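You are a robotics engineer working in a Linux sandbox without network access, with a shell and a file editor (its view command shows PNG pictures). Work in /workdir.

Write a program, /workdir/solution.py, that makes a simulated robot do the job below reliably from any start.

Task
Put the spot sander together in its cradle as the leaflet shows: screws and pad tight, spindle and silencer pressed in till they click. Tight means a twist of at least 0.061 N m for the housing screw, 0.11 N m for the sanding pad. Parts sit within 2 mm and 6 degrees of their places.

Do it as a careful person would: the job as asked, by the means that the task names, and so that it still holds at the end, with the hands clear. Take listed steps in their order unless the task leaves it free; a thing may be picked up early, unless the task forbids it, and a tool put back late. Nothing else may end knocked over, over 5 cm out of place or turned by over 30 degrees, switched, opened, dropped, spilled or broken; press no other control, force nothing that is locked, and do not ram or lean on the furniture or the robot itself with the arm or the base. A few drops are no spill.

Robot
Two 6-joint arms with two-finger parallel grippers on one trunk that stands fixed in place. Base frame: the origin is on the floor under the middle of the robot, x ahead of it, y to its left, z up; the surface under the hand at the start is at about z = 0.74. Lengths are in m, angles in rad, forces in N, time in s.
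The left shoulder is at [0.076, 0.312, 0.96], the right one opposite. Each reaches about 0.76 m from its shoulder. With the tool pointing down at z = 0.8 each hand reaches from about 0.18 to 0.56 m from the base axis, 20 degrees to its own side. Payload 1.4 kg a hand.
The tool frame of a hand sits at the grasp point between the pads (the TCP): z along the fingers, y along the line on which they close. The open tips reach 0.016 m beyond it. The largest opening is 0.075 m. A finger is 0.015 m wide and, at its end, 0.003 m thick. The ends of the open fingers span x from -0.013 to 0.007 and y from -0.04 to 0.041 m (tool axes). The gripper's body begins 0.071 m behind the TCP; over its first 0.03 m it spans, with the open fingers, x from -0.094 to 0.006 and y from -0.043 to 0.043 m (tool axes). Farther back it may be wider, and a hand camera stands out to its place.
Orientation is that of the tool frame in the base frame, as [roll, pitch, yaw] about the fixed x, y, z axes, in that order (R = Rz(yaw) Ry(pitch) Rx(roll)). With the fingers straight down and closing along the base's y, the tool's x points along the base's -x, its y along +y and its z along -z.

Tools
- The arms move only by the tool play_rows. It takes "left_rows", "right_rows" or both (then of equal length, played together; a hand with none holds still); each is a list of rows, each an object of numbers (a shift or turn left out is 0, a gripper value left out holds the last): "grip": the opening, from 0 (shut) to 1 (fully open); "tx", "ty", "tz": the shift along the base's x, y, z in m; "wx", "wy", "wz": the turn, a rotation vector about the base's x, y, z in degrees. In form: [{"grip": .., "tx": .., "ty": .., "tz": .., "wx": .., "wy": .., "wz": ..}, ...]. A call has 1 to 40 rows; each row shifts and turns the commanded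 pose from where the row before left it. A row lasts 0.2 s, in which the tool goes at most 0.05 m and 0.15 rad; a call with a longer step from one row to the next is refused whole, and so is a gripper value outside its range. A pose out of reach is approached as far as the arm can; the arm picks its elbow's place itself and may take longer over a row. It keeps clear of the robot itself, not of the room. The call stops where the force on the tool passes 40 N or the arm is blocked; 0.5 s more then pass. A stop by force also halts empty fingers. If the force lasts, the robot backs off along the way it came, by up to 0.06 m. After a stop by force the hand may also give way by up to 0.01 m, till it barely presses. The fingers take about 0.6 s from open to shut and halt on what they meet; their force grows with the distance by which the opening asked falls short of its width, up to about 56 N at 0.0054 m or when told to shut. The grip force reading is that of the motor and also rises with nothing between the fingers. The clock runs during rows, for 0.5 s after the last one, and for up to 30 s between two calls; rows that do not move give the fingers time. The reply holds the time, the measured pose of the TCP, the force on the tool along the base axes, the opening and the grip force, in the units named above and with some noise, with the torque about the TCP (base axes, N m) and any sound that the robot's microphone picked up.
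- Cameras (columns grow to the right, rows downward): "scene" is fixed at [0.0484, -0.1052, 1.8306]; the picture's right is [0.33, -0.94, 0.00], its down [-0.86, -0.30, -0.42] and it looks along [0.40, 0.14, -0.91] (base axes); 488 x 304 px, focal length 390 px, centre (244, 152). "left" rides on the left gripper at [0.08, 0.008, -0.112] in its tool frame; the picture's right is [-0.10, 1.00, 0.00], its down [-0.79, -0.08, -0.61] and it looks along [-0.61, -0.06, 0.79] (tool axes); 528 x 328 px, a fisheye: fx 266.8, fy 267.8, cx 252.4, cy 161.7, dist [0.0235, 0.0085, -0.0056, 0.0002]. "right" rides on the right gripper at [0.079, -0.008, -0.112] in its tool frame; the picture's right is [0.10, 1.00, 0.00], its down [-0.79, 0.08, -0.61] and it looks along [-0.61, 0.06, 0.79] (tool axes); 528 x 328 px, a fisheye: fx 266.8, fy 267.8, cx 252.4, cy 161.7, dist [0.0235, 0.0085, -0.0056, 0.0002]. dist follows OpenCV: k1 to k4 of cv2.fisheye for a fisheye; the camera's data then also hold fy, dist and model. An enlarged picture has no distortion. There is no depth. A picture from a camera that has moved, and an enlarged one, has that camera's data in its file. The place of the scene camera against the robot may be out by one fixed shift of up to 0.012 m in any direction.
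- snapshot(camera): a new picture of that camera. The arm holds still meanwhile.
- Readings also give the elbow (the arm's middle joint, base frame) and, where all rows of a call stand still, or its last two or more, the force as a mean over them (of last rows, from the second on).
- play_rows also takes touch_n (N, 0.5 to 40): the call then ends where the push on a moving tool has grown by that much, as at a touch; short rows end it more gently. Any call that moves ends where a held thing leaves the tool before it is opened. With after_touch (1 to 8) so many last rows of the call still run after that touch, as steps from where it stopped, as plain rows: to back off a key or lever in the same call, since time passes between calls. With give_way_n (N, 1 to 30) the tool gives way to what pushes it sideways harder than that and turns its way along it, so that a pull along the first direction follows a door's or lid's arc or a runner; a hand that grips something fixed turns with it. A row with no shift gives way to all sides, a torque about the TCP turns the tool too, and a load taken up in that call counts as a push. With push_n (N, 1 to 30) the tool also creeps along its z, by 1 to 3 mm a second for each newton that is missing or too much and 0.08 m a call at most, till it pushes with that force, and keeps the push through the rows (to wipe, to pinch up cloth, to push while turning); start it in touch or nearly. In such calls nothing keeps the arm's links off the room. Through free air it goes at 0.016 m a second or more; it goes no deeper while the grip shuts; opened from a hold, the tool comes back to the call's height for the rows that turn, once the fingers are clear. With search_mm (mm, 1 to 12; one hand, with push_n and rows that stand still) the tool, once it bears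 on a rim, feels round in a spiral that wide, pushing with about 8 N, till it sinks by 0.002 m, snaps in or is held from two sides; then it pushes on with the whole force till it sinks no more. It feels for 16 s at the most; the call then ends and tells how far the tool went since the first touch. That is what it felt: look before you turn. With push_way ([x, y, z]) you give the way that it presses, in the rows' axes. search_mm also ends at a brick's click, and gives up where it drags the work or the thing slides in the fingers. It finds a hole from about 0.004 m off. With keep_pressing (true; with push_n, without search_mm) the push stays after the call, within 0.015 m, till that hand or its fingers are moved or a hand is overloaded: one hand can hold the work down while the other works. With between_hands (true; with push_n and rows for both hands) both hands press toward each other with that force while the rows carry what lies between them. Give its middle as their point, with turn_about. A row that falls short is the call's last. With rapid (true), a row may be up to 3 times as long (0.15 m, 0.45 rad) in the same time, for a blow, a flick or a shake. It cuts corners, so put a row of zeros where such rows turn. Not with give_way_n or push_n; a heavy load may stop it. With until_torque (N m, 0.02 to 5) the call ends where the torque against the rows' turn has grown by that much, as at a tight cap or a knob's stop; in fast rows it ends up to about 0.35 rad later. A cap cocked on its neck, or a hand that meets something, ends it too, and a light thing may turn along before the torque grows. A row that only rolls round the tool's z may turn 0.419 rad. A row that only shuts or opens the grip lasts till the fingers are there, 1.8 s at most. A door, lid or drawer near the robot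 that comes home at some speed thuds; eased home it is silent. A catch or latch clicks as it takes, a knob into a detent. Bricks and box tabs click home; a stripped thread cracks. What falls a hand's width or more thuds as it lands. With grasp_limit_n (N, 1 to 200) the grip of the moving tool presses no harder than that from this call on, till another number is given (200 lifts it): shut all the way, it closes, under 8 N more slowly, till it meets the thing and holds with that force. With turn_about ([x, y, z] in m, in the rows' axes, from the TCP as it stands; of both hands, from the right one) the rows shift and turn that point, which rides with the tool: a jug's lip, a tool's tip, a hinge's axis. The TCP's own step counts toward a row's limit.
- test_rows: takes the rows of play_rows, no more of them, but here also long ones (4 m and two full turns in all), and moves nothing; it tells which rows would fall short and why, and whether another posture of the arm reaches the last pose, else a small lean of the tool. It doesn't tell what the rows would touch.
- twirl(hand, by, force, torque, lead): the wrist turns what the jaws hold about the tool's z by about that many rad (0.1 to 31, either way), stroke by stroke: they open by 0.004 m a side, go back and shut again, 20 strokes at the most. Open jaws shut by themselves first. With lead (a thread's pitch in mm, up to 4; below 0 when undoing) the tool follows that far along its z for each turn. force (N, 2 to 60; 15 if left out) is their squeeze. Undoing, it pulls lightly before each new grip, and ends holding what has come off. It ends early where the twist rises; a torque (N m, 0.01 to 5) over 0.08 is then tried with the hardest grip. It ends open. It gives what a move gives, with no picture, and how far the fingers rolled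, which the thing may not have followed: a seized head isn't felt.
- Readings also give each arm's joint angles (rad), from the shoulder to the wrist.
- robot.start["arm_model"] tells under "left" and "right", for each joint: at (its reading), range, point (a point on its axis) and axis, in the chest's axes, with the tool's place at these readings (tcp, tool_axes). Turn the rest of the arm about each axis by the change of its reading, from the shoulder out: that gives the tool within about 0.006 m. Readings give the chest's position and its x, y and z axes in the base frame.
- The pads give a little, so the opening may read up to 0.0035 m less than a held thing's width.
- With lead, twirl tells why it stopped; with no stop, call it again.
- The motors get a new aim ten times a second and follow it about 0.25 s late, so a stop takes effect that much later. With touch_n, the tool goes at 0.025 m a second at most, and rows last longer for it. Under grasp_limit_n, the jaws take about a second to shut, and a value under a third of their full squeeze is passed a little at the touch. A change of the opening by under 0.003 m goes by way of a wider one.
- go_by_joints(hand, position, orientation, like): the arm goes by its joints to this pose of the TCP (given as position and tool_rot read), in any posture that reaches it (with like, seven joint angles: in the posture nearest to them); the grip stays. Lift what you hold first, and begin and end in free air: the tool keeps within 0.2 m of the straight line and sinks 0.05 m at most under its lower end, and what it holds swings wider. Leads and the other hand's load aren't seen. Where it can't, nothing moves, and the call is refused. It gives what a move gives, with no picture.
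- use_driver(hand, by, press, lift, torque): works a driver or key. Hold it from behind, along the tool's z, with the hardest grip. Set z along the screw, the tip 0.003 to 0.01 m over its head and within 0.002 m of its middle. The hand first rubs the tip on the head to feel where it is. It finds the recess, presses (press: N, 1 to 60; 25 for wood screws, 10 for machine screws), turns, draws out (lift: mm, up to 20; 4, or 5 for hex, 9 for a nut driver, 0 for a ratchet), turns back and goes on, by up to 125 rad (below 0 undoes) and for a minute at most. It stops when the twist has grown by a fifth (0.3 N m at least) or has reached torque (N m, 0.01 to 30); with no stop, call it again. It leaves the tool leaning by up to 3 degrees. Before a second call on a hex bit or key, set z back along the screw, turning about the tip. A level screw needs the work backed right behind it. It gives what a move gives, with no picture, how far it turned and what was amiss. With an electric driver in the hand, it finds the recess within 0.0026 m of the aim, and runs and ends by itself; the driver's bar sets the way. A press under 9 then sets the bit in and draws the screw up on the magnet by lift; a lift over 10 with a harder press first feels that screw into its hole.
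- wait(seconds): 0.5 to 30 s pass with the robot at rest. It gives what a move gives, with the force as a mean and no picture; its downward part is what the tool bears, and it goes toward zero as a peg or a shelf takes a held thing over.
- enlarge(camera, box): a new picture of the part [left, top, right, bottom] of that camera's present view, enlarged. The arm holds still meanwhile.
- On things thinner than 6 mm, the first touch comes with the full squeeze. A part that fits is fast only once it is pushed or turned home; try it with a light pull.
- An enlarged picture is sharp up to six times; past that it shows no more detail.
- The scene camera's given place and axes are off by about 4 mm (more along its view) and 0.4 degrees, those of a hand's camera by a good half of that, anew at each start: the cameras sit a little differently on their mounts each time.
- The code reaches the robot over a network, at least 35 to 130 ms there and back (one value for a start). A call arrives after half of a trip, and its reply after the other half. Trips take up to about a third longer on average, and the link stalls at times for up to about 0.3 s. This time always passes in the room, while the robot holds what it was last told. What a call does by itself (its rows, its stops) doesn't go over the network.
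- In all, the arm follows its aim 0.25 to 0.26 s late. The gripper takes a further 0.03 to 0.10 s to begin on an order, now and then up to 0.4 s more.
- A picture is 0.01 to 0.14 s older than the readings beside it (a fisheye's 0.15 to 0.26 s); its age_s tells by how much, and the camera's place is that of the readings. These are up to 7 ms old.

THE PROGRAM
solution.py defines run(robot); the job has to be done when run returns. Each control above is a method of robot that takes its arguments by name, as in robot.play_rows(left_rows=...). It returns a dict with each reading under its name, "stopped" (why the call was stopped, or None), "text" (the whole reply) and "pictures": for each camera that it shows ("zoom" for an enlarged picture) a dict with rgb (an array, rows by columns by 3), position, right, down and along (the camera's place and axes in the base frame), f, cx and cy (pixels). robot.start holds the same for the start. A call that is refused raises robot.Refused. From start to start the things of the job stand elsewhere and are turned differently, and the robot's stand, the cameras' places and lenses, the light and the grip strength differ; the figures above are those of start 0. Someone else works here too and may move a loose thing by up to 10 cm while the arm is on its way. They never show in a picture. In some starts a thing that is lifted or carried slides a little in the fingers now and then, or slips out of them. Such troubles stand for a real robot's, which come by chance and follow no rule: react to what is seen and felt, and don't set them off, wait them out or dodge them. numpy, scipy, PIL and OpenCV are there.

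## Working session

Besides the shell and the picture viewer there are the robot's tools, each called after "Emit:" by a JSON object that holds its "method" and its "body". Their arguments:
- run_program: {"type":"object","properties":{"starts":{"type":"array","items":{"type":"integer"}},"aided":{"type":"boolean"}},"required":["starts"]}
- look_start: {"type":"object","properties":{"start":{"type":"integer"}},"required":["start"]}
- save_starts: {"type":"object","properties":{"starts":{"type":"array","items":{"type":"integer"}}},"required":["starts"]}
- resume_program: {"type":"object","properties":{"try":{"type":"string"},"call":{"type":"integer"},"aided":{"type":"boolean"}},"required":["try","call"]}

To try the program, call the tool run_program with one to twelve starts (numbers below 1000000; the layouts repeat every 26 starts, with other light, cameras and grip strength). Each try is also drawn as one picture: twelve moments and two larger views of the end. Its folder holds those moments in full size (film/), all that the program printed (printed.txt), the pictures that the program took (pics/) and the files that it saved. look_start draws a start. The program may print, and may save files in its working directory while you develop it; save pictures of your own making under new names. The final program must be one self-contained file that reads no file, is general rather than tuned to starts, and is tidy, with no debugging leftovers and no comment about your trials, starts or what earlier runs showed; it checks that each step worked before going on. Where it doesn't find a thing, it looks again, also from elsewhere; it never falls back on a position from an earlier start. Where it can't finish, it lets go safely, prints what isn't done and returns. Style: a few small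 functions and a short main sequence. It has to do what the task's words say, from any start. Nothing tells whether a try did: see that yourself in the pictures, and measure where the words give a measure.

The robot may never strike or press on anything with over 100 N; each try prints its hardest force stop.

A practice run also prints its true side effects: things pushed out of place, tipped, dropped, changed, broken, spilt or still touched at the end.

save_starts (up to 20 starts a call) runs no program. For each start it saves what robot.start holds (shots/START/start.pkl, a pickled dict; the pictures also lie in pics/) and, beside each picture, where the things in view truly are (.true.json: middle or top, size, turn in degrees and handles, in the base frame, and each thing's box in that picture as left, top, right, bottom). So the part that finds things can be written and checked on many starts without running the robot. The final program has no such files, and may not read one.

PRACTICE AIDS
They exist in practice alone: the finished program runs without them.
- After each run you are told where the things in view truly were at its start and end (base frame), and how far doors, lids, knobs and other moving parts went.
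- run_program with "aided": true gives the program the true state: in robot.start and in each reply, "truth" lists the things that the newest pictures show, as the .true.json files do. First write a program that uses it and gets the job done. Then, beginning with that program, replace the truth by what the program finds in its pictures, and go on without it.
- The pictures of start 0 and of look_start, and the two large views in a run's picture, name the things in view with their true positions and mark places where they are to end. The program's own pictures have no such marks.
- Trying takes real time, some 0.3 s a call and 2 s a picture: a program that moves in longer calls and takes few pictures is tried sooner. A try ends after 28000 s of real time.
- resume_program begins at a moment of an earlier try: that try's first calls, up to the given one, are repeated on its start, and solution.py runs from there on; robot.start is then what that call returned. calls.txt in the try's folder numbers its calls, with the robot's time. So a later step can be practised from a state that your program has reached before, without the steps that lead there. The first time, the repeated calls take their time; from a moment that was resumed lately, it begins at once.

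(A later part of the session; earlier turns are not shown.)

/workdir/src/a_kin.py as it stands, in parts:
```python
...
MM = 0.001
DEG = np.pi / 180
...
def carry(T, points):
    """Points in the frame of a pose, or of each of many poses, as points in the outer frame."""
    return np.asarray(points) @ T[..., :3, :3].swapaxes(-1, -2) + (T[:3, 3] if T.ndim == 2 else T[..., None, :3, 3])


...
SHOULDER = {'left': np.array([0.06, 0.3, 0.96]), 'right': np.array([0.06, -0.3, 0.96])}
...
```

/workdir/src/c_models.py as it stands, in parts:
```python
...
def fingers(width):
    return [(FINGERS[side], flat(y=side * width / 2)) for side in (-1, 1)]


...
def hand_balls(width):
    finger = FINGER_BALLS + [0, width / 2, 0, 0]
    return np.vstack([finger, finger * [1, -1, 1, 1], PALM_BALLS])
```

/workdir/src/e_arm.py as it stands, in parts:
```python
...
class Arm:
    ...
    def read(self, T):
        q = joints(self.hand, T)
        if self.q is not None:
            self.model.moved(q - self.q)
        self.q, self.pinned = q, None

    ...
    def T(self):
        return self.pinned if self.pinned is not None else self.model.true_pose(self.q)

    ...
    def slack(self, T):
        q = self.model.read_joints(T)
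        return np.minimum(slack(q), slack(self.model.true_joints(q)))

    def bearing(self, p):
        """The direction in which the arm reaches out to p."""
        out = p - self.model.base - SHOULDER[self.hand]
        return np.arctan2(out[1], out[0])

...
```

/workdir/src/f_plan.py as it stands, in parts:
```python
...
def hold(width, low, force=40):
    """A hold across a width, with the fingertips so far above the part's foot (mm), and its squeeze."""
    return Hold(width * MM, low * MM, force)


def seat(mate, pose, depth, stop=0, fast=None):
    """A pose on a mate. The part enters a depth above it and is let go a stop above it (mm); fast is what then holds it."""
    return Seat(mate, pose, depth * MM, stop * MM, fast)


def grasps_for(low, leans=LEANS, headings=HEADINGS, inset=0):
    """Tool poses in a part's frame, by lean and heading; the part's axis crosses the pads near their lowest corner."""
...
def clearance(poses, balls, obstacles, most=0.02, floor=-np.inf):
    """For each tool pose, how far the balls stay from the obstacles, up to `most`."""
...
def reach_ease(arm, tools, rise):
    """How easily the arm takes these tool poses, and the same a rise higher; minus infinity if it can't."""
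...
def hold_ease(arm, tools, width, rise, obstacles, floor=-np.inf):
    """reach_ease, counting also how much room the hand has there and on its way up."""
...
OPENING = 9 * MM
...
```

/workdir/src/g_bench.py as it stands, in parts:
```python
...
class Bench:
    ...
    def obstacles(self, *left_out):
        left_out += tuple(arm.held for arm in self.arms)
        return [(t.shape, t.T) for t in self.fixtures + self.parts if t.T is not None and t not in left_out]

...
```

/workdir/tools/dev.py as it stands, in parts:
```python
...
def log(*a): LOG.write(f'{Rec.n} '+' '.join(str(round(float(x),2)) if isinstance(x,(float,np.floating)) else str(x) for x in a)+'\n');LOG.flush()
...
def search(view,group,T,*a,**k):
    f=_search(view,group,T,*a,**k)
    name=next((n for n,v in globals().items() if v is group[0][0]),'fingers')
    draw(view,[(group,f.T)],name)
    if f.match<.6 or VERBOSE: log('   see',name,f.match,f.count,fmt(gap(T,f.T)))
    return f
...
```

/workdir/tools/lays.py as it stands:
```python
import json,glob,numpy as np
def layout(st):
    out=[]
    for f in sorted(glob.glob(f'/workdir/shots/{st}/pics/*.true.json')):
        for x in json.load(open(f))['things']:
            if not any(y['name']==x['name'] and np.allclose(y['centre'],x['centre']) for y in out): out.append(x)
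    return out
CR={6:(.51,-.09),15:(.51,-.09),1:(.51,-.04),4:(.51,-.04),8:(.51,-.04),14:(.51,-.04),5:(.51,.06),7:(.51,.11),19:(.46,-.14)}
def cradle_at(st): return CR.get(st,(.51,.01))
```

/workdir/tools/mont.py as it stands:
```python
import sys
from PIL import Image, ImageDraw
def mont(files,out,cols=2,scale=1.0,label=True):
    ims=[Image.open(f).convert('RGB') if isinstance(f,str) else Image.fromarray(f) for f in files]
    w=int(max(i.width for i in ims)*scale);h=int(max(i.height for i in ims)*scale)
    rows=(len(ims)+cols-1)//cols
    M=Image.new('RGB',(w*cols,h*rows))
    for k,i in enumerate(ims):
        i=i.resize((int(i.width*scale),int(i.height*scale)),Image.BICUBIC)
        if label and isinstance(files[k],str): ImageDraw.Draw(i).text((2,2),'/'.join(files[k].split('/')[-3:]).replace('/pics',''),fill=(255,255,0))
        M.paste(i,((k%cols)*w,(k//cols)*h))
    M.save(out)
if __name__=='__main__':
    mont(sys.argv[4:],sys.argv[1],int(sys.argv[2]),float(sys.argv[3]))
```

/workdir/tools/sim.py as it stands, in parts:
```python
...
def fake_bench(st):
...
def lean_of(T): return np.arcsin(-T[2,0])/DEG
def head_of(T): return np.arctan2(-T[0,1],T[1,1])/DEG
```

View /workdir/v/a.png

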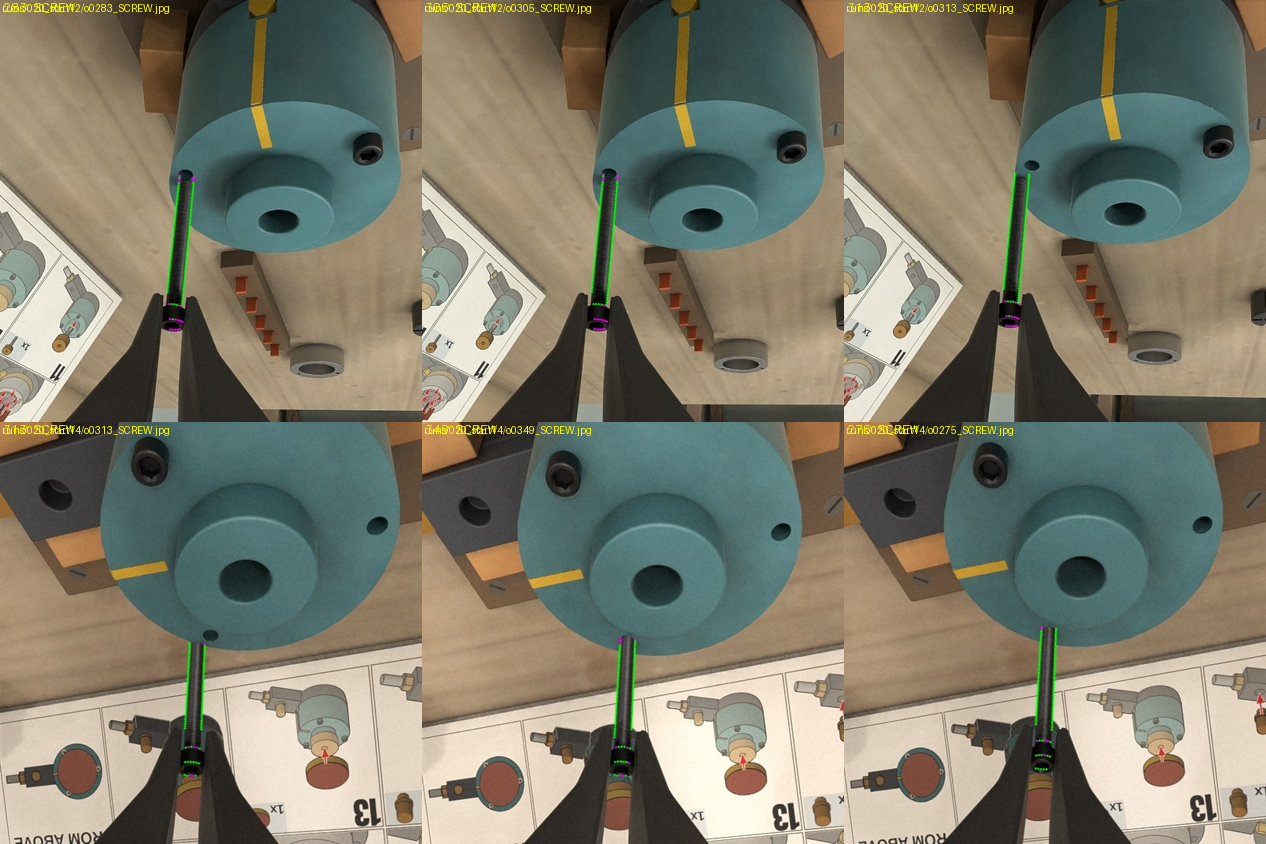

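```bash
cd /workdir
cat src/d_vision.py; sed -n 1,139p src/b_shape.py | grep -E "def |class |\"\"\"" ; grep -E "^def |^[A-Z_]+ *=" src/a_kin.py; cat tools/lib.py | head -30
```

```text
# ---------------------------------------------------------------- fitting shapes to pictures

def camera_pose(picture):
    axes = np.array([picture['right'], picture['down'], picture['along']]).T
    return pose(picture['position'], Rotation.from_matrix(axes).as_matrix())


def hidden_from(eye, points, blockers):
    hidden = np.zeros(len(points), bool)
    for shape, T, grow in blockers if len(points) else ():
        own, own_eye = carry(inv(T), points), carry(inv(T), eye)
        rays = own_eye - own
        nearest = own + rays * np.clip(((shape.middle - own) * rays).sum(1) / (rays * rays).sum(1), 0, 1)[:, None]
        near = np.linalg.norm(nearest - shape.middle, axis=1) < np.linalg.norm(shape.high - shape.low) / 2 + 2 * abs(grow)
        near &= ~hidden
        if near.any():
            hidden[near] = shape.hides(own[near], own_eye, grow)
    return hidden


class View:
    """An undistorted picture, its camera's pose, and what blocks its sight as (shape, pose, margin)."""

    def __init__(self, picture, T=None):
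        self.rgb, self.f = picture['rgb'], picture['f']
        self.centre = np.array([picture['cx'], picture['cy']]) - 0.5
        self.T = camera_pose(picture) if T is None else T
        self.size = np.array(self.rgb.shape[1::-1])
        self.tone = cv2.GaussianBlur(np.log(self.rgb.astype(np.float32) + 25), (0, 0), 0.7)
        self.blockers = []

    def shift(self, change):
        self.T = change @ self.T
        self.blockers = [(shape, change @ T, grow) for shape, T, grow in self.blockers]

    def pixels(self, points):
        p = carry(inv(self.T), points)
        return p[..., :2] / np.maximum(p[..., 2:], 1e-3) * self.f + self.centre

    def rays(self, pixels):
        p = (np.asarray(pixels, float) - self.centre) / self.f
        return np.concatenate([p, np.ones_like(p[..., :1])], -1) @ self.T[:3, :3].T

    def inside(self, pixels, margin):
        return ((pixels > margin) & (pixels < self.size - 1 - margin)).all(-1)

    def blocked(self, points, blockers):
        return hidden_from(self.T[:3, 3], points, blockers)

    def edges(self, group, T, margin=3):
        """The edge samples of a group of (shape, pose) at T that this view should show, in T's frame."""
        placed = [(shape, T @ at, -0.12 * MM) for shape, at in group]
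        found = []
        for shape, at in group:
            P, D, dark = shape.outline(carry(inv(T @ at), self.T[:3, 3]))
            found.append(np.stack([carry(at, P), D @ at[:3, :3].T, dark @ at[:3, :3].T], 1))
        found = np.vstack(found)
        found = found[self.inside(self.pixels(carry(T, found[:, 0])), margin)]
        return found[~self.blocked(carry(T, found[:, 0]), placed + self.blockers)]

    def project(self, samples, T):
        """Pixels of edge samples, their normals (toward the dark side, if known) and whether that is known."""
        X = carry(T, samples[:, 0])
        uv = self.pixels(X)
        along = unit(self.pixels(X + 1e-4 * samples[:, 1] @ T[:3, :3].T) - uv)
        normal = np.c_[-along[:, 1], along[:, 0]]
        side = np.sign(((self.pixels(X + 1e-4 * samples[:, 2] @ T[:3, :3].T) - uv) * normal).sum(1).round(9))
        return uv, normal * np.where(side == 0, 1, side)[:, None], side != 0

    def sample(self, image, pixels):
        pixels = pixels.astype(np.float32)
        return cv2.remap(image, pixels[..., 0], pixels[..., 1], cv2.INTER_LINEAR, borderMode=cv2.BORDER_REPLICATE)

    def nearest_edges(self, uv, normal, signed, reach):
        """For each sample, the offset along its normal of the likeliest edge, and that edge's clarity (0 to 1)."""
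        steps = np.arange(-np.ceil(reach) - 2, np.ceil(reach) + 3)
        line = uv[:, None] + steps[:, None] * normal[:, None]
        along = np.c_[normal[:, 1], -normal[:, 0]][:, None]
        tone = sum(self.sample(self.tone, line + k * along) for k in (-1.5, 0, 1.5)) / 3
        slope = tone[:, 2:] - tone[:, :-2]
        strength = np.linalg.norm(slope, axis=2)
        strength *= ~(signed[:, None] & (slope.sum(2) > 0))
        left, mid, right = strength[:, :-2], strength[:, 1:-1], strength[:, 2:]
        offset = steps[2:-2] + 0.5 * (left - right) / np.minimum(left - 2 * mid + right, -1e-6)
        clarity = np.where((mid >= left) & (mid > right) & (mid > FAINT_EDGE), mid / (mid + CLEAR_EDGE), 0)
        best = (clarity * np.exp(-0.7 * np.minimum(offset / reach, 9) ** 2)).argmax(1)[:, None]
        clarity = np.take_along_axis(clarity, best, 1)[:, 0]
        return np.where(clarity > 0, np.take_along_axis(offset, best, 1)[:, 0], 99), clarity

    def edge_maps(self):
        """How clearly an edge runs through each pixel, for eight directions, at half size."""
        if not hasattr(self, 'maps'):
            half = cv2.resize(self.tone, None, fx=0.5, fy=0.5, interpolation=cv2.INTER_AREA)
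            gx, gy = cv2.Sobel(half, -1, 1, 0) / 4, cv2.Sobel(half, -1, 0, 1) / 4
            whole = np.sqrt((gx ** 2 + gy ** 2).sum(2)) + 1e-6
            self.maps = []
            for a in np.arange(8) * np.pi / 8:
                part = np.linalg.norm(gx * np.cos(a) + gy * np.sin(a), axis=2).astype(np.float32)
                self.maps.append(cv2.GaussianBlur((part / whole) ** 6 * whole ** 2 / (whole ** 2 + 0.02), (0, 0), 0.8))
        return self.maps


FAINT_EDGE, CLEAR_EDGE = 0.035, 0.12


def best_shifts(view, group, T, reach, count=1):
    """The shifts in the picture, up to reach pixels, that lay most of the group's edges on edges."""
    samples = view.edges(group, T, -reach / 2)
    if len(samples) < 10:
        return [np.zeros(2)]
    uv, normal, _ = view.project(samples[::1 + len(samples) // 500], T)
    r = int(reach / 2) + 1
    pad = 2 * r + 1
    maps = [np.pad(m, pad, constant_values=0.15) for m in view.edge_maps()]
    bins = np.round(np.arctan2(normal[:, 1], normal[:, 0]) * 8 / np.pi).astype(int) % 8
    score = np.zeros((2 * r + 1, 2 * r + 1), np.float32)
    for (x, y), k in zip(np.round(uv / 2 - 0.25).astype(int) + pad, bins):
        score += maps[k][y - r:y + r + 1, x - r:x + r + 1]
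    peaks = np.argwhere(score == cv2.dilate(score, np.ones((7, 7))))
    return 2.0 * (peaks[np.argsort(-score[tuple(peaks.T)])[:count], ::-1] - r)


def swung(view, T, shift):
    """T turned about the camera so that it moves by that shift in the picture."""
    eye = view.T[:3, 3]
    at = np.clip(view.pixels(T[:3, 3]), 0, view.size)
    a, b = unit(view.rays([at, at + shift]))
    R = rot(np.cross(a, b))
    return pose(eye + R @ (T[:3, 3] - eye), R @ T[:3, :3])


def doubt(shift, turn):
    """The covariance of a pose that is known to so many mm and degrees."""
    return np.diag(np.r_[np.broadcast_to(shift, 3) * MM, np.broadcast_to(turn, 3) * DEG] ** 2)


Fit = namedtuple('Fit', 'T cov match count')


def fit(views, group, T, cov, reaches=(8, 5, 3, 2), prior=None):
    """Refines the pose of a group of shapes on the edges in the views. match is the share of edges found.

    A seventh unknown, the group's size, keeps a small thing's distance from being trusted too much.
    """
    prior, stiffness = T if prior is None else prior, block_diag(np.linalg.inv(cov), 1)
    H, hits = stiffness, np.zeros(0)
    size = max((shape.high - shape.low)[:2].min() for shape, _ in group)
    for k, reach in enumerate(reaches):
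        if k in (0, len(reaches) - 2):
            seen = [(view, view.edges(group, T)) for view in views]
            seen = [(view, samples) for view, samples in seen if len(samples) > 3]
        if not seen:
            break
        rows, offsets, clarity = [], [], []
        for view, samples in seen:
            uv, normal, signed = view.project(samples, T)
            offset, clear = view.nearest_edges(uv, normal, signed, reach)
            X = carry(T, samples[:, 0])
            p = carry(inv(view.T), X)
            pull = np.c_[normal, -(normal * p[:, :2]).sum(1) / p[:, 2]] * view.f / p[:, 2:] @ view.T[:3, :3].T
            rows.append(np.c_[pull, np.cross(X - T[:3, 3], pull)])
            offsets.append(offset)
            clarity.append(clear)
        J, offset, clarity = np.vstack(rows), np.concatenate(offsets), np.concatenate(clarity)
        J = np.c_[J, J[:, :3] @ (T[:3, 3] - views[0].T[:3, 3]) * SIZE_NOISE / size]
        d, home = np.zeros(7), np.r_[gap(T, prior), 0]
        for width in (1.0, 0.6, 0.4, 0.35):
            w = clarity / (1 + ((offset - J @ d) / (width * reach)) ** 2) ** 2 / EDGE_NOISE ** 2
            H = J.T @ (J * w[:, None]) + stiffness
            d = np.linalg.solve(H, J.T @ (w * offset) + stiffness @ home)
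        hits = np.exp(-0.5 * (offset - J @ d) ** 2) * np.minimum(clarity * 2, 1)
        T = nudged(T, d[:6])
    return Fit(T, np.linalg.inv(H)[:6, :6], hits.mean() if len(hits) else 0.0, len(hits))


EDGE_NOISE, SIZE_NOISE = 1.5, 0.12 * MM


def best_turn(view, group, T, period):
    """T turned about its own z to where the group's holes, slots and marks show best."""
    def score(turned):
        samples = marks[~view.blocked(carry(turned, marks[:, 0]), view.blockers)]
        if len(samples) == 0:
            return 0
        offset, clarity = view.nearest_edges(*view.project(samples, turned), 4)
        return (clarity * np.exp(-0.5 * (offset / 2.5) ** 2)).sum() / (len(samples) + 0.2 * len(marks))
    shape = group[0][0]
    marks = np.stack([shape.points, shape.tangents, shape.dark], 1)
    marks = marks[shape.dark.any(1) & (np.hypot(*shape.points[:, :2].T) > 7.5 * MM)]
    return max((T @ flat(yaw=a) for a in np.arange(0, period, 1.5 * DEG)), key=score)


def search(view, group, T, cov, reach, period=0, enough=0.8):
    """The best fit of a group within reach (m) of T, at any turn if it has a period."""
    pixels = min(reach * view.f / np.linalg.norm(T[:3, 3] - view.T[:3, 3]), 260)
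    best = None
    for shift in best_shifts(view, group, T, pixels, 6):
        start = pose(swung(view, T, shift)[:3, 3], T[:3, :3])
        found = fit([view], group, start, cov, (12, 8, 5, 3, 2), T)
        for _ in range(2 if period else 0):
            found = fit([view], group, best_turn(view, group, found.T, period), cov, (8, 5, 3, 2))
        if best is None or found.match > best.match:
            best = found
        if best.match > enough:
            break
    return best
def polar(r, degrees):
class Shape:
    """Solids and hollows for telling what hides what, and sample points along the edges."""
    def __init__(self, step=1.5):
    def _solid(self, solid, corners):
    def middle(self):
    def radius(self):
    def _edge(self, points, tangents, dark=0.0):
    def line(self, a, b, dark=0.0):
    def ring(self, r, z, at=(0, 0), dark=0, gaps=None):
        """A circle; dark is 1 where its inside is the darker side, -1 where its outside is."""
    def disc(self, r, z0, z1, at=(0, 0), rims=(0, 1), wall=True):
    def bore(self, r, z0, z1, at=(0, 0), rims=(1,), dark=0):
    def box(self, size, z0, z1, at=(0, 0), turn=0, edges='tsb', hollow=False):
    def hull(self, corners):
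    def outline(self, eye):
        """Edge points, their tangents and dark sides, with the round walls' outlines as seen from the eye."""
    def distance(self, points, floor):
        """About how far each point lies outside those solids that stand higher than the floor."""
    def hides(self, points, eye, grow):
        """Which of the points the shape, grown by that much, hides from the eye."""
def passage(solid, points, rays, grow):
    """Where rays enter and leave an upright cylinder (x, y, r, z0, z1) or a body bounded by planes."""
MM = 0.001
DEG = np.pi / 180
TABLE = 0.74
UP = np.array([0.0, 0.0, 1.0])
def pose(p=(0, 0, 0), R=np.eye(3)):
def rot(v):
def rotvec(R):
def flat(x=0.0, y=0.0, z=0.0, yaw=0.0):
def inv(T):
def carry(T, points):
def shifted(T, by):
def nudged(T, d):
def turned(T, about, angle):
def gap(A, B):
def yaw_of(T):
def wrap(a, period=2 * np.pi):
def unit(v):
def tool(p, heading, lean):
SHOULDER = {'left': np.array([0.06, 0.3, 0.96]), 'right': np.array([0.06, -0.3, 0.96])}
TCP_FROM_WRIST = np.array([0.044, 0.0, 0.1663])
LOW = np.array([-2.5, -1.535, 0.3, -1.535, -1.535, -2.059])
HIGH = np.array([2.5, 2.059, 3.054, 1.535, 1.535, 2.059])
def linkage(hand, q):
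def forward(hand, q):
def joints(hand, T):
def levers(q):
def slack(q):
import sys,pickle,glob,time,json
sys.path[:0]=['/workdir/tools']
from mont import mont
for f in sorted(glob.glob('/workdir/src/[a-y]_*.py')): exec(compile(open(f).read(),f,'exec'))
np.set_printoptions(precision=2,suppress=True,linewidth=200)
def draw(view,items,scale=1):
    im=cv2.resize(view.rgb,None,fx=scale,fy=scale,interpolation=cv2.INTER_CUBIC)
    for group,T in items:
        s=view.edges(group,T)
        if len(s)<1: continue
        uv,n,sg=view.project(s,T);o,c=view.nearest_edges(uv,n,sg,2)
        for p,oo in zip((uv+.5)*scale-.5,o):
            cv2.circle(im,(int(p[0]*16),int(p[1]*16)),14,(0,255,0) if abs(oo)<1 else (255,0,255),-1,cv2.LINE_AA,4)
    return im
def readpose(r,h): return pose(r[h+'_position'],Rotation.from_euler('xyz',r[h+'_tool_rot']).as_matrix())
I4=np.eye(4)
def fmt(d): return '['+' '.join('%.2f'%x for x in np.r_[d[:3]/MM,d[3:]/DEG])+']'
def bundle(make,par,items,iters=6,reach=(6,4,3,3,2,2),free=None):
    """items: list of [view,T]; make(par)->group; refine par and T's"""
    names=[k for k in par if free is None or k in free]
    for it in range(iters):
        g=make(par);gs=[make({**par,k:par[k]+1e-3}) for k in names]
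        H=np.eye(len(names))*.05;b=np.zeros(len(names))
        for item in items:
            v,T=item
            T=item[1]=fit([v],g,T,doubt(20,10),(reach[it],2,2)).T
            def allpts(g):
                out=[]
                for sh,at in g:
                    P,D,dk=sh.outline(carry(inv(T@at),v.T[:3,3]));out.append(np.stack([carry(at,P),D@at[:3,:3].T,dk@at[:3,:3].T],1))
```

```bash
cd /workdir && ls runs/019_start4/pics | head -8; python3 - <<'E'
import json,glob
print(open(sorted(glob.glob('runs/019_start4/pics/*zoom*.json'))[0]).read()[:700])
t=json.load(open('shots/4/pics/000_scene.true.json'))
print(type(t), [ (x['name']) for x in (t if isinstance(t,list) else t['things'])])
E
python3 tools/mont.py v/a.png 3 0.85 shots/{4,7,11,16,19,2}/pics/000_scene.png
```

```text
000_left.json
000_left.png
000_right.json
000_right.png
000_scene.json
000_scene.png
001_zoom.json
001_zoom.png
{"position": [0.0961, 0.4357, 1.6904], "right": [-0.8047, -0.5936, 0.0], "down": [-0.4896, 0.6637, -0.5655], "along": [0.3357, -0.4551, -0.8248], "f": 906.8, "cx": 529.8, "cy": 330.1, "age_s": 0.036}
<class 'dict'> ['ball bearing', 'ball bearing', 'bronze end plate', 'slotted rotor', 'motor cylinder', 'rotor vane', 'rotor vane', 'grey end plate', 'motor housing', 'housing screw', 'housing screw', 'housing screw', 'sander spindle', 'exhaust silencer', 'sanding pad', 'sander head']
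```

View /workdir/v/a.png

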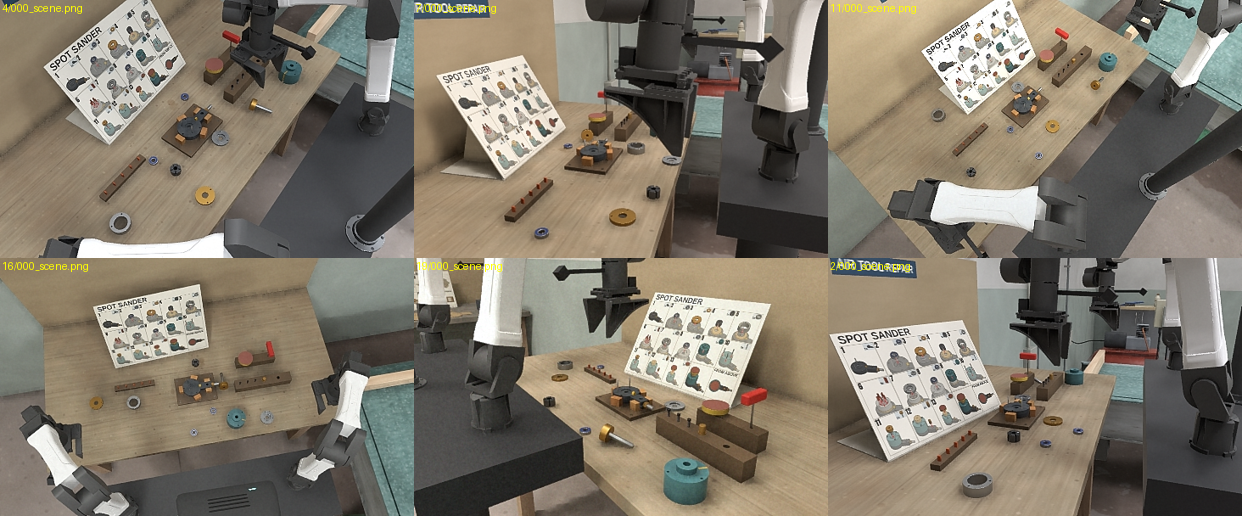

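```bash
cd /workdir && grep -H -B1 -E "TROUBLE|left the tool" runs/0{15,16,17,18,19,20}_*/log.txt | grep -vE "does not go in|sticks|stroke|TRUE|down|home|result" | cut -c1-120 | grep -v '^--' | head -40; cat tools/sim.py tools/t2.py; sed -n '/^def tool/,$p' src/a_kin.py
```

```text
runs/017_start1/log.txt:157   ! stopped in row 14 (right hand): the held thing left the tool; the commanded pose is now 
runs/019_start3/log.txt-207    seat ease 0.82 heading 29.05 lean 17.91
runs/019_start3/log.txt:208   ! stopped in row 10 (left hand): the held thing left the tool; the commanded pose is now t
runs/020_start12/log.txt:235   ! stopped in row 9 (right hand): the held thing left the tool; the commanded pose is now 
runs/020_start12/log.txt:244   ! stopped in row 10 (right hand): the held thing left the tool; the commanded pose is now
runs/020_start12/log.txt:252   ! stopped in row 11 (right hand): the held thing left the tool; the commanded pose is now
runs/020_start13/log.txt-47    see BRONZE_PLATE 0.06 245 [-4.7 -7.0 -10.9 -0.2 0.2 -4.1]
runs/020_start13/log.txt:47 TROUBLE the bronze plate is not where it was
runs/020_start14/log.txt:229   ! stopped in row 27 (right hand): the held thing left the tool; the commanded pose is now
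runs/020_start14/log.txt:238   ! stopped in row 4 (right hand): the held thing left the tool; the commanded pose is now 
runs/020_start15/log.txt:226   ! stopped in row 10 (right hand): the held thing left the tool; the commanded pose is now
runs/020_start3/log.txt-23    width 26.8 in hand err [0.6 0.0 0.9 0.0 0.1 0.1]
runs/020_start3/log.txt:24   ! stopped in row 3 (left hand): the held thing left the tool; the commanded pose is now the
runs/020_start3/log.txt-25    seat ease 0.59 heading 8.15 lean 12.08
runs/020_start3/log.txt:26   ! stopped in row 1 (left hand): the held thing left the tool; the commanded pose is now the
runs/020_start3/log.txt:26 TROUBLE the left arm was stopped on its way
runs/020_start3/log.txt-80    see BRONZE_PLATE 0.21 246 [-1.5 -18.1 7.6 -6.6 -4.0 3.2]
runs/020_start3/log.txt:80 TROUBLE the bronze plate is not where it was
runs/020_start3/log.txt-142    miss out 2.27 across 0.18 z 3.5 [-0.18 -0.74 -0.22] True [-2. -6. 24.  1. 12.  9.]
runs/020_start3/log.txt:143   ! stopped in row 8 (right hand): the held thing left the tool; the commanded pose is now t
runs/020_start3/log.txt-198    see BRONZE_PLATE 0.26 223 [4.4 -10.9 11.9 -1.6 -1.4 -0.4]
runs/020_start3/log.txt:198 TROUBLE the bronze plate is not where it was
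runs/020_start5/log.txt-20    see BEARING 0.03 291 [8.5 9.6 9.0 -0.3 0.3 0.0]
runs/020_start5/log.txt:20 TROUBLE the bearing is not where it was
runs/020_start5/log.txt-312    see CRADLE 0.28 391 [18.3 9.3 0.7 5.6 -2.9 0.9]
runs/020_start5/log.txt:312 TROUBLE the cradle is out of sight
exec(open('/workdir/tools/lib.py').read())
from lays import *
class Fake:
    def __init__(s,st): s.start=pickle.load(open(f'/workdir/shots/{st}/start.pkl','rb'))
def fake_bench(st):
    C=np.array([*cradle_at(st),.74]);b=Bench(Fake(st),C);k=0
    nm={'bronze end plate':b.bronze,'slotted rotor':b.rotor,'motor cylinder':b.cylinder,'grey end plate':b.grey,'motor housing':b.housing}
    for x in layout(st):
        p=np.array(x['centre'])-C
        if x['name'] in nm: nm[x['name']].place=flat(p[0],p[1],0,(x['yaw']+(0 if 'rotor' in x['name'] else 90))*DEG)
        if x['name']=='ball bearing': b.bearings[k].place=flat(p[0],p[1]);k+=1
        if x['name']=='sander spindle': b.spindle.place=flat(*p,(x['yaw']-90)*DEG)@pose(R=rot((0,76.2*DEG,0)))@flat(0,0,-.038)
    return b
def log(*a): print(*a)
def lean_of(T): return np.arcsin(-T[2,0])/DEG
def head_of(T): return np.arctan2(-T[0,1],T[1,1])/DEG
exec(open('/workdir/tools/sim.py').read())
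for st in map(int,sys.argv[1:]):
    b=fake_bench(st);o=f'{st:2d}';t=time.time();choose_twin(b,*b.bearings)
    for p in(b.bearings[0],b.bronze,b.rotor,b.cylinder,b.vanes[0],b.vanes[4],b.grey,b.bearings[1],b.housing,*b.screws,b.spindle,b.silencer,b.pad):
        a,g,e=best_grasp(b,p)
        o+=f" | {p.name[:3]} {a.hand[0]}{e:.1f}@{lean_of(g):.0f}" if e>-9 else f" | {p.name[:3]} pick{best_grasp(b,p,False)[2]:.1f} goal{max(b.goal_ease(a,p).max() for a in b.arms):.1f}"
        p.sits=p.seat.pose
        if p.name in('screw','pad'):
            a,s=longest_stroke(b,p);o+=f' S{a.hand[0]}{len(s)*4}@{lean_of(s[0]):.0f}'
    print(o,round(time.time()-t))
def tool(p, heading, lean):
    """Fingers down and closing level, their tips leant forward toward the heading."""
    return pose(p, rot((0, 0, heading)) @ rot((0, np.pi - lean, 0)))


# ---------------------------------------------------------------- the arm's linkage

SHOULDER = {'left': np.array([0.06, 0.3, 0.96]), 'right': np.array([0.06, -0.3, 0.96])}
UPPER, FORE, FORE_BEND, WRIST = 0.264, np.hypot(0.245, 0.06), np.arctan2(0.06, 0.245), 0.074
TCP_FROM_WRIST = np.array([0.044, 0.0, 0.1663])
LOW = np.array([-2.5, -1.535, 0.3, -1.535, -1.535, -2.059])
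HIGH = np.array([2.5, 2.059, 3.054, 1.535, 1.535, 2.059])


def linkage(hand, q):
    """Tool pose, and a point and the axis of each joint."""
    R = rot((0, 0, q[0]))
    across = R[:, 1]
    shoulder = SHOULDER[hand] + 0.02 * R[:, 0]
    elbow = shoulder + R @ [UPPER * np.sin(q[1]), 0, UPPER * np.cos(q[1])]
    slope = q[1] + q[2] - np.pi / 2
    fore = elbow + R @ [FORE * np.cos(slope - FORE_BEND), 0, -FORE * np.sin(slope - FORE_BEND)]
    R = R @ rot((0, slope + q[3], 0))
    wrist, swing = fore + WRIST * R[:, 0], R[:, 2]
    R = R @ rot((0, 0, q[4])) @ rot((0, np.pi / 2, 0)) @ rot((0, 0, q[5]))
    points = np.array([SHOULDER[hand], shoulder, elbow, fore, wrist, wrist])
    axes = np.array([UP, across, across, across, swing, R[:, 2]])
    return pose(wrist + R @ TCP_FROM_WRIST, R), points, axes


def forward(hand, q):
    return linkage(hand, q)[0]


def joints(hand, T):
    """Joint angles for tool poses; out of reach, the elbow's angle comes out under its range."""
    R = T[..., :3, :3]
    w = np.moveaxis(T[..., :3, 3] - R @ TCP_FROM_WRIST - SHOULDER[hand], -1, 0)
    turn = np.arctan2(w[1], w[0])
    c, s = np.cos(turn)[..., None], np.sin(turn)[..., None]
    ahead, aside = c * R[..., 0, :] + s * R[..., 1, :], c * R[..., 1, :] - s * R[..., 0, :]
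    pitch, swing = np.arctan2(-R[..., 2, 2], ahead[..., 2]), np.arcsin(np.clip(aside[..., 2], -1, 1))
    out, up = np.hypot(w[0], w[1]) - 0.02 - WRIST * np.cos(pitch), w[2] + WRIST * np.sin(pitch)
    cos = (out ** 2 + up ** 2 - UPPER ** 2 - FORE ** 2) / (2 * UPPER * FORE)
    bend = np.where(cos <= 1, np.arccos(np.clip(cos, -1, 1)), 1 - cos)
    lift = np.arctan2(out, up) - np.arctan2(FORE * np.sin(bend), UPPER + FORE * np.cos(bend))
    elbow = bend + FORE_BEND
    return np.stack([turn, lift, elbow, pitch + np.pi / 2 - lift - elbow, swing, np.arctan2(aside[..., 0], aside[..., 1])], -1)


def levers(q):
    """About how far out from each joint the weight beyond it hangs."""
    slope = q[..., 1] + q[..., 2] - np.pi / 2
    wrist = 0.12 * np.cos(slope + q[..., 3])
    elbow = wrist + FORE * np.cos(slope - FORE_BEND)
    none = 0 * wrist
    return np.stack([none, elbow + UPPER * np.sin(q[..., 1]), elbow, wrist, 0.05 * np.sin(q[..., 4]), none], -1)


def slack(q):
    """How far the nearest joint is from its end; negative out of reach."""
    return np.minimum(q - LOW, HIGH - q).min(-1)
```

```bash
cd /workdir && sed -n '/saved bearing/,$p' runs/020_start3/log.txt | cut -c1-110 | awk '!/miss out/ || ($1>136 && $1<150)' | head -60; grep -c . runs/020_start3/calls.txt; sed -n '140,147p' runs/020_start3/calls.txt | cut -c1-200; grep -h "^[0-9]* \+held" runs/0{18,19}_start3/log.txt | head -20
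```

```text
78 == saved bearing real 214 sim 112.6
78 ##### bronze plate left ease 0.45 lean 30.0
80    see BRONZE_PLATE 0.21 246 [-1.3 -19.2 7.2 -5.7 -4.9 -1.2]
80    see BRONZE_PLATE 0.2 247 [0.2 -20.0 6.6 -6.0 -4.1 -8.4]
80    see BRONZE_PLATE 0.21 246 [-1.7 -18.0 7.7 -6.3 -4.7 -4.6]
80    see BRONZE_PLATE 0.19 246 [-0.2 -19.2 6.6 -7.3 -3.9 -1.6]
80    see BRONZE_PLATE 0.21 246 [-1.5 -18.1 7.6 -6.6 -4.0 3.2]
80 TROUBLE the bronze plate is not where it was
82 ##### bronze plate right ease 0.4 lean 36.0
84    located [2.1 -0.9 -0.0 -0.0 -0.1 -0.3]
90    width 54.0 in hand err [10.5 -0.0 2.0 0.1 1.3 0.1]
92    see BRONZE_PLATE 0.51 240 [-0.3 0.6 0.4 -0.9 -1.0 -0.2]
92    held 0.51 [0.6 0.6 -0.6 1.0 -0.8 -0.5]
92    seat ease -0.03 heading -31.17 lean 36.55
110    down 0 out 0.49 across 0.32 in by 0.5 [ 0.39  0.17 -0.86]
112    down 1 out -4.64 across 0.70 in by 0.7 [ 0.12  0.65 -1.03]
120    down 0 out 1.06 across -0.15 in by 0.8 [-0.46  0.19 -0.48]
122    down 1 out -4.29 across 0.24 in by 0.8 [-0.75  0.51 -0.38]
128    down 0 out -0.21 across 0.51 in by 0.5 [-0.33  0.12 -0.83]
130    see BRONZE_PLATE 0.41 229 [-0.1 -0.2 4.0 2.4 3.5 -0.1]
130    down 1 out -0.04 across 5.36 in by 6.7 [ 0.13  0.76 -0.41]
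132    see BRONZE_PLATE 0.31 245 [-0.1 -0.1 -3.0 0.1 0.0 0.1]
134    see BRONZE_PLATE 0.36 235 [-0.1 -0.2 2.7 0.7 0.9 0.0]
136    see BRONZE_PLATE 0.4 233 [-0.1 -0.1 4.2 2.3 3.0 -0.2]
138    see BRONZE_PLATE 0.4 234 [-0.1 -0.2 3.8 2.6 3.6 -0.6]
138    miss out -0.81 across -0.44 z -2.7 [-0.81 -0.44 -0.05] True [-2. -5. 22.  1. 12. 10.]
140    see BRONZE_PLATE 0.36 234 [-0.0 -0.1 4.7 1.5 2.1 -0.6]
140    miss out 0.69 across 0.05 z 3.3 [-0.45 -0.57 -0.07] True [-2. -5. 30. -3. 12.  9.]
142    see BRONZE_PLATE 0.41 233 [-0.0 -0.1 3.9 2.2 3.2 -0.2]
142    miss out 2.27 across 0.18 z 3.5 [-0.18 -0.74 -0.22] True [-2. -6. 24.  1. 12.  9.]
143   ! stopped in row 8 (right hand): the held thing left the tool; the commanded pose is now the measured on
144    see CRADLE 0.49 727 [-0.5 0.5 -0.1 0.1 -0.0 -0.2]
144    see CRADLE 0.49 727 [-0.5 0.5 -0.1 0.1 -0.0 -0.2]
144    see BRONZE_PLATE 0.18 229 [0.1 0.1 2.6 -0.0 -0.0 -0.0]
144    miss out -2.25 across 1.23 z -5.0 [-0.5  -0.05 -0.26] True [-2. -5. 16.  6. 12. 11.]
146    see CRADLE 0.46 663 [-0.6 -1.1 -1.1 -0.2 -0.1 -0.1]
146    see CRADLE 0.46 663 [-0.6 -1.1 -1.1 -0.2 -0.1 -0.1]
146    see BRONZE_PLATE 0.19 229 [-0.0 -0.1 0.5 0.4 0.6 -0.1]
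146    down 0 out -0.23 across -1.25 in by 0.4 [-0.78 -0.13  0.11]
148    see CRADLE 0.48 713 [-0.1 2.1 0.9 0.1 -0.2 0.1]
148    see CRADLE 0.48 713 [-0.1 2.1 0.9 0.1 -0.2 0.1]
148    see BRONZE_PLATE 0.2 226 [-0.0 -0.3 4.9 -0.0 -0.3 -0.4]
148    miss out 0.07 across 0.63 z -5.5 [-1.06  0.12  0.78] True [-2. -6. 28. -2. 16. 11.]
150    see CRADLE 0.49 697 [0.3 0.2 0.2 -0.0 -0.1 -0.0]
150    see CRADLE 0.49 698 [0.3 0.2 0.2 -0.0 -0.1 -0.0]
150    see BRONZE_PLATE 0.2 231 [0.0 0.1 -1.9 0.1 0.3 -0.4]
152    see CRADLE 0.49 692 [0.1 0.2 0.3 -0.0 -0.2 0.0]
152    see CRADLE 0.49 692 [0.1 0.2 0.3 -0.0 -0.2 0.0]
152    see BRONZE_PLATE 0.21 230 [0.1 0.2 -0.7 0.2 0.4 -0.8]
154    see CRADLE 0.49 693 [-0.2 0.4 -0.0 -0.0 -0.1 0.0]
154    see CRADLE 0.49 693 [-0.2 0.4 -0.0 -0.0 -0.1 0.0]
154    see BRONZE_PLATE 0.22 237 [-0.1 -0.0 -3.1 -0.0 0.0 1.3]
156    see CRADLE 0.48 694 [-0.3 0.6 0.2 -0.0 -0.1 0.0]
156    see CRADLE 0.48 694 [-0.3 0.6 0.2 -0.0 -0.1 0.0]
156    see BRONZE_PLATE 0.2 238 [-0.2 -0.3 -3.8 1.2 1.7 0.5]
158    see CRADLE 0.49 685 [0.7 -1.2 0.4 -0.1 -0.1 -0.2]
158    see CRADLE 0.49 687 [0.7 -1.2 0.4 -0.1 -0.1 -0.2]
158    see BRONZE_PLATE 0.19 232 [-0.1 -0.2 -0.9 0.6 0.8 0.6]
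160    see CRADLE 0.5 705 [-0.2 0.6 -0.1 0.0 -0.0 -0.0]
160    see CRADLE 0.5 705 [-0.2 0.6 -0.1 0.0 -0.0 -0.0]
200
140 199.7 s enlarge
141 202.1 s play_rows
142 202.1 s enlarge
143 204.4 s play_rows
144 204.5 s enlarge
145 207.8 s play_rows
146 207.8 s enlarge
147 210.4 s play_rows
25    held 0.71 [0.1 0.1 0.3 -0.2 0.1 0.2]
38    held 0.73 [-0.4 -0.2 -1.3 -0.1 0.2 0.0]
99    held 0.67 [-0.9 -0.2 -0.5 -0.3 -0.1 0.2]
127    held 0.39 [0.0 0.0 0.0 0.0 0.0 0.0]
207    held 0.82 [0.2 -0.0 0.3 -0.2 0.0 0.1]
```

```bash
cd /workdir && cat > tools/t4.py <<'E'
exec(open('/workdir/tools/sim.py').read())
for st,name in((11,'cylinder'),(2,'spindle'),(7,'spindle'),(16,'spindle')):
    b=fake_bench(st);p=getattr(b,name)
    for q in b.parts:
        if q is p: break
        q.sits=q.seat.pose
    c=carry(p.T,p.shape.middle)
    print(st,name,'at',c*1e3,'axis',p.T[:3,2],'C',cradle_at(st))
    for a in b.arms:
        tools=p.T@p.grasps
        r=np.linalg.norm((c-a.model.base-SHOULDER[a.hand])[:2])
        print('  ',a.hand,'r %.3f'%r,'bearing %.0f'%(a.bearing(c)/DEG),'best slack',a.slack(tools).max().round(3),'reach ok',(reach_ease(a,tools,.03)>-9).sum(),'hold ok',(hold_ease(a,tools,p.hold.width,.03,b.obstacles(p))>-9).sum())
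        G=p.T@grasps_for(p.hold.low,np.arange(-100,101,2)*DEG,np.arange(0,360,2)*DEG,5*MM*(name=='spindle'))
        e=reach_ease(a,G,.03)>-9
        if e.any():
            room=np.min([clearance(G[e],hand_balls(w),b.obstacles(p),7*MM) for w in(p.hold.width,p.hold.width+OPENING)],0)
            k=room.argmax();T=G[e][k]
            print('      fine: reach',e.sum(),'best room',room.max()*1e3,'lean %.0f head %.0f'%(lean_of(T),head_of(T)),[(round(clearance(T[None],hand_balls(p.hold.width+OPENING),[(t.shape,t.T)])[0]*1e3,1),t.name) for t in b.fixtures+b.parts if t is not p and t.T is not None and clearance(T[None],hand_balls(p.hold.width+OPENING),[(t.shape,t.T)])[0]<.004])
E
python3 tools/t4.py; python3 tools/mont.py v/a.png 2 1.3 shots/{11,2,7,16}/pics/000_scene.png
```

```text
11 cylinder at [238. 255.  10.] axis [0. 0. 1.] C (0.51, 0.01)
   left r 0.689 bearing -3 best slack 0.583 reach ok 7 hold ok 0
      fine: reach 65 best room 7.0 lean 52 head -29 []
   right r 0.890 bearing 39 best slack -1.645 reach ok 0 hold ok 0
2 spindle at [  63.96 -389.97   13.99] axis [ 0.82 -0.51  0.24] C (0.51, 0.01)
   left r 0.852 bearing -53 best slack -1.518 reach ok 0 hold ok 0
   right r 0.520 bearing -9 best slack 1.091 reach ok 6 hold ok 0
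      fine: reach 32 best room -5.769834558632188 lean 18 head -32 [(np.float64(-0.3), 'pad rack'), (np.float64(-5.8), 'key')]
7 spindle at [  96.03 -178.04   13.99] axis [-0.5   0.83  0.24] C (0.51, 0.11)
   left r 0.658 bearing -34 best slack 1.016 reach ok 10 hold ok 0
      fine: reach 62 best room -18.93220371144009 lean 50 head -59 [(np.float64(-17.3), 'head'), (np.float64(-11.8), 'bearing'), (np.float64(-14.7), 'bronze plate'), (np.float64(-6.5), 'rotor'), (np.float64(-10.9), 'cylinder'), (np.float64(-4.6), 'vane'), (np.float64(-1.3), 'vane'), (np.float64(-1.7), 'grey plate'), (np.float64(-18.9), 'housing'), (np.float64(1.9), 'screw')]
   right r 0.593 bearing 23 best slack 0.857 reach ok 0 hold ok 0
16 spindle at [  16.04 -134.98   13.99] axis [-0.86 -0.46  0.24] C (0.51, 0.01)
   left r 0.631 bearing -42 best slack 0.775 reach ok 0 hold ok 0
   right r 0.498 bearing 21 best slack 1.294 reach ok 30 hold ok 0
      fine: reach 202 best room 0.46466402499174786 lean 8 head 29 [(np.float64(0.5), 'screw rack'), (np.float64(2.3), 'head')]
```

```bash
cd /workdir && cat > tools/an12.py <<'E'
import re,glob,sys,collections
rows=collections.defaultdict(list)
for f in sorted(glob.glob(f'/workdir/runs/{sys.argv[1]}_*/log.txt')):
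    name=None;prev=None;st=f.split('start')[-1].split('/')[0]
    for l in open(f):
        if '#####' in l: name=l.split()[2];lean=l.split()[-1]
        m=re.search(r'down (\d) out (\S+) across (\S+) in by (\S+)',l)
        if m:
            k,o,a,i=int(m[1]),*map(float,m.groups()[1:])
            if name not in('bearing','screw'):
                kind='land' if k==0 else 'shove' if k==1 and (prev[0]>.3 or prev[2]<-.3) else 'wiggle'
                rows[kind].append(f"{name[:3]}{st}@{lean[:-2]} "+(f"{prev[0]:.1f},{prev[1]:.1f},{prev[2]:.1f}>" if k else '')+f"{o:.1f},{a:.1f},{i:.1f}")
            prev=(o,a,i)
for k,v in rows.items(): print(k,len(v));print(' | '.join(sorted(v)))
E
python3 tools/an12.py 020
```

```text
land 33
bro12@18 0.4,-0.0,4.1 | bro13@24 0.1,0.4,4.8 | bro14@24 0.0,-0.1,3.7 | bro15@12 -0.5,-0.1,2.4 | bro19@24 -0.2,-0.3,4.6 | bro3@36 -0.2,-1.2,0.4 | bro3@36 -0.2,0.5,0.5 | bro3@36 0.0,0.6,2.9 | bro3@36 0.5,0.3,0.5 | bro3@36 1.1,-0.1,0.8 | bro3@36 3.9,-1.0,5.4 | bro4@12 -0.4,0.6,0.3 | bro5@12 0.0,0.2,2.1 | cyl13@-18 0.3,-0.1,6.1 | cyl19@30 0.0,-0.1,1.8 | cyl5@12 0.1,0.0,6.3 | gre13@30 -0.1,0.3,2.3 | gre19@12 0.2,0.5,3.1 | gre5@12 -0.0,-0.4,2.6 | hou12@24 2.2,-0.2,9.0 | hou13@24 0.6,0.1,4.2 | hou14@18 1.5,0.1,5.6 | hou15@12 2.2,-0.4,8.9 | hou4@18 0.5,-0.1,3.9 | rot13@24 0.7,0.3,1.9 | rot19@12 2.7,0.1,0.5 | rot5@12 1.9,-0.1,0.7 | spi13@-48 0.7,-0.2,5.8 | van5@12 -0.1,0.1,2.6 | van5@12 -0.3,-0.2,3.7 | van5@12 -0.3,-0.2,3.7 | van5@12 0.2,-0.2,6.2 | van5@18 -0.5,0.1,1.2
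shove 5
bro3@36 0.5,0.3,0.5>-4.6,0.7,0.7 | bro3@36 1.1,-0.1,0.8>-4.3,0.2,0.8 | bro3@36 3.9,-1.0,5.4>-3.5,-0.8,7.7 | rot19@12 2.7,0.1,0.5>0.9,0.2,0.8 | rot5@12 1.9,-0.1,0.7>-0.9,-0.2,2.5
wiggle 5
bro3@36 -0.2,0.5,0.5>-0.0,5.4,6.7 | bro4@12 -0.4,0.6,0.3>0.0,-0.1,3.9 | cyl19@30 0.0,-0.1,1.8>-0.9,-0.1,7.9 | rot19@12 0.9,0.2,0.8>-1.2,0.3,2.7 | van5@18 -0.5,0.1,1.2>-0.2,-0.3,6.8
```

```bash
cd /workdir && sed -n '/##### motor\|##### housing/,$p' runs/020_start5/log.txt | cut -c1-110 | head -14; sed -n '/##### bronze/,$p' runs/020_start4/log.txt | grep -v "miss out" | cut -c1-100 | head -26; python3 tools/mont.py v/a.png 3 0.8 runs/020_start5/o0310_HOUSING.jpg runs/020_start5/o0312_CRADLE.jpg runs/020_start13/o0216_SPINDLE.jpg runs/020_start13/o0220_SPINDLE.jpg $(ls runs/020_start4/o*BRONZE* | tail -1) $(ls runs/020_start4/o*HOUSING* | tail -1)
```

```text
303 ##### housing right ease 0.75 lean 30.0
305    located [3.1 3.3 0.0 -0.1 0.0 0.4]
308    width 34.8 in hand err [-0.7 -0.0 -0.7 -0.0 -0.1 -0.1]
310    see HOUSING 0.59 314 [-1.1 -0.5 -2.1 0.1 -0.1 -0.4]
310    held 0.59 [2.3 0.2 1.6 0.2 -0.1 0.3]
310    seat ease 0.61 heading 40.45 lean 29.82
312    see CRADLE 0.21 448 [1.1 3.8 -9.1 -0.6 -0.5 0.1]
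312    see CRADLE 0.28 391 [18.3 9.3 0.7 5.6 -2.9 0.9]
312 TROUBLE the cradle is out of sight
312 Traceback (most recent call last): | File "solution.py", line 1656, in run | File "solution.py", line 1720
312 END real 847 cpu 33 sim 447.6
18 ##### bronze plate right ease 1.01 lean 12.0
20    located [2.9 1.7 0.0 0.1 0.1 -0.4]
23    width 55.5 in hand err [-0.6 0.0 1.1 0.0 -0.2 0.2]
25    see BRONZE_PLATE 0.57 211 [-0.8 -0.5 3.6 -0.6 -0.8 0.9]
25    held 0.57 [-1.1 0.0 -3.2 -0.3 1.0 -0.9]
25    seat ease 0.75 heading 31.3 lean 12.8
33    down 0 out -0.39 across 0.55 in by 0.3 [-0.34  0.33  0.16]
35    down 1 out 0.02 across -0.11 in by 3.9 [-0.81  0.72 -0.25]
37    home 3.0 out -0.40 across 0.03 height 2.6 [-0.48  0.36 -0.32]
41    result 0.96 173 [-0.0 -0.1 0.0 0.1 -0.5 0.5]
41 == saved bronze real 114 sim 68.9
41 ##### housing right ease 0.95 lean 18.0
43    located [-2.5 -1.1 0.0 -0.1 0.1 1.4]
45    width 35.3 in hand err [-1.3 0.0 -0.7 0.0 -0.2 0.1]
47    held 0.9 [0.5 0.6 0.3 -0.3 -0.2 0.2]
47    seat ease 0.81 heading 84.07 lean 17.65
57    down 0 out 0.53 across -0.08 in by 3.9 [-0.14 -0.38 -0.03]
59    home 3.0 out -1.81 across -0.02 height 8.0 [ 0.03 -0.21 -0.01]
62    home 3.0 out -5.13 across 0.20 height 8.5 [-0.22  0.58 -0.64]
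65    home 6.0 out -6.19 across -0.38 height 8.6 [-0.33  0.81 -0.5 ]
68    home 6.0 out -6.54 across -0.24 height 8.6 [-0.3   0.76 -0.55]
71    home 9.0 out -6.09 across -0.23 height 8.6 [-0.34  0.79 -0.47]
74    home 9.0 out -6.90 across -0.59 height 8.7 [-0.47  0.96 -0.33]
77    home 0.0 out -6.70 across -0.38 height 8.6 [-0.11  0.73 -0.64]
77 TROUBLE the housing sticks
77 Traceback (most recent call last): | File "solution.py", line 1656, in run | File "solution.py", 
```

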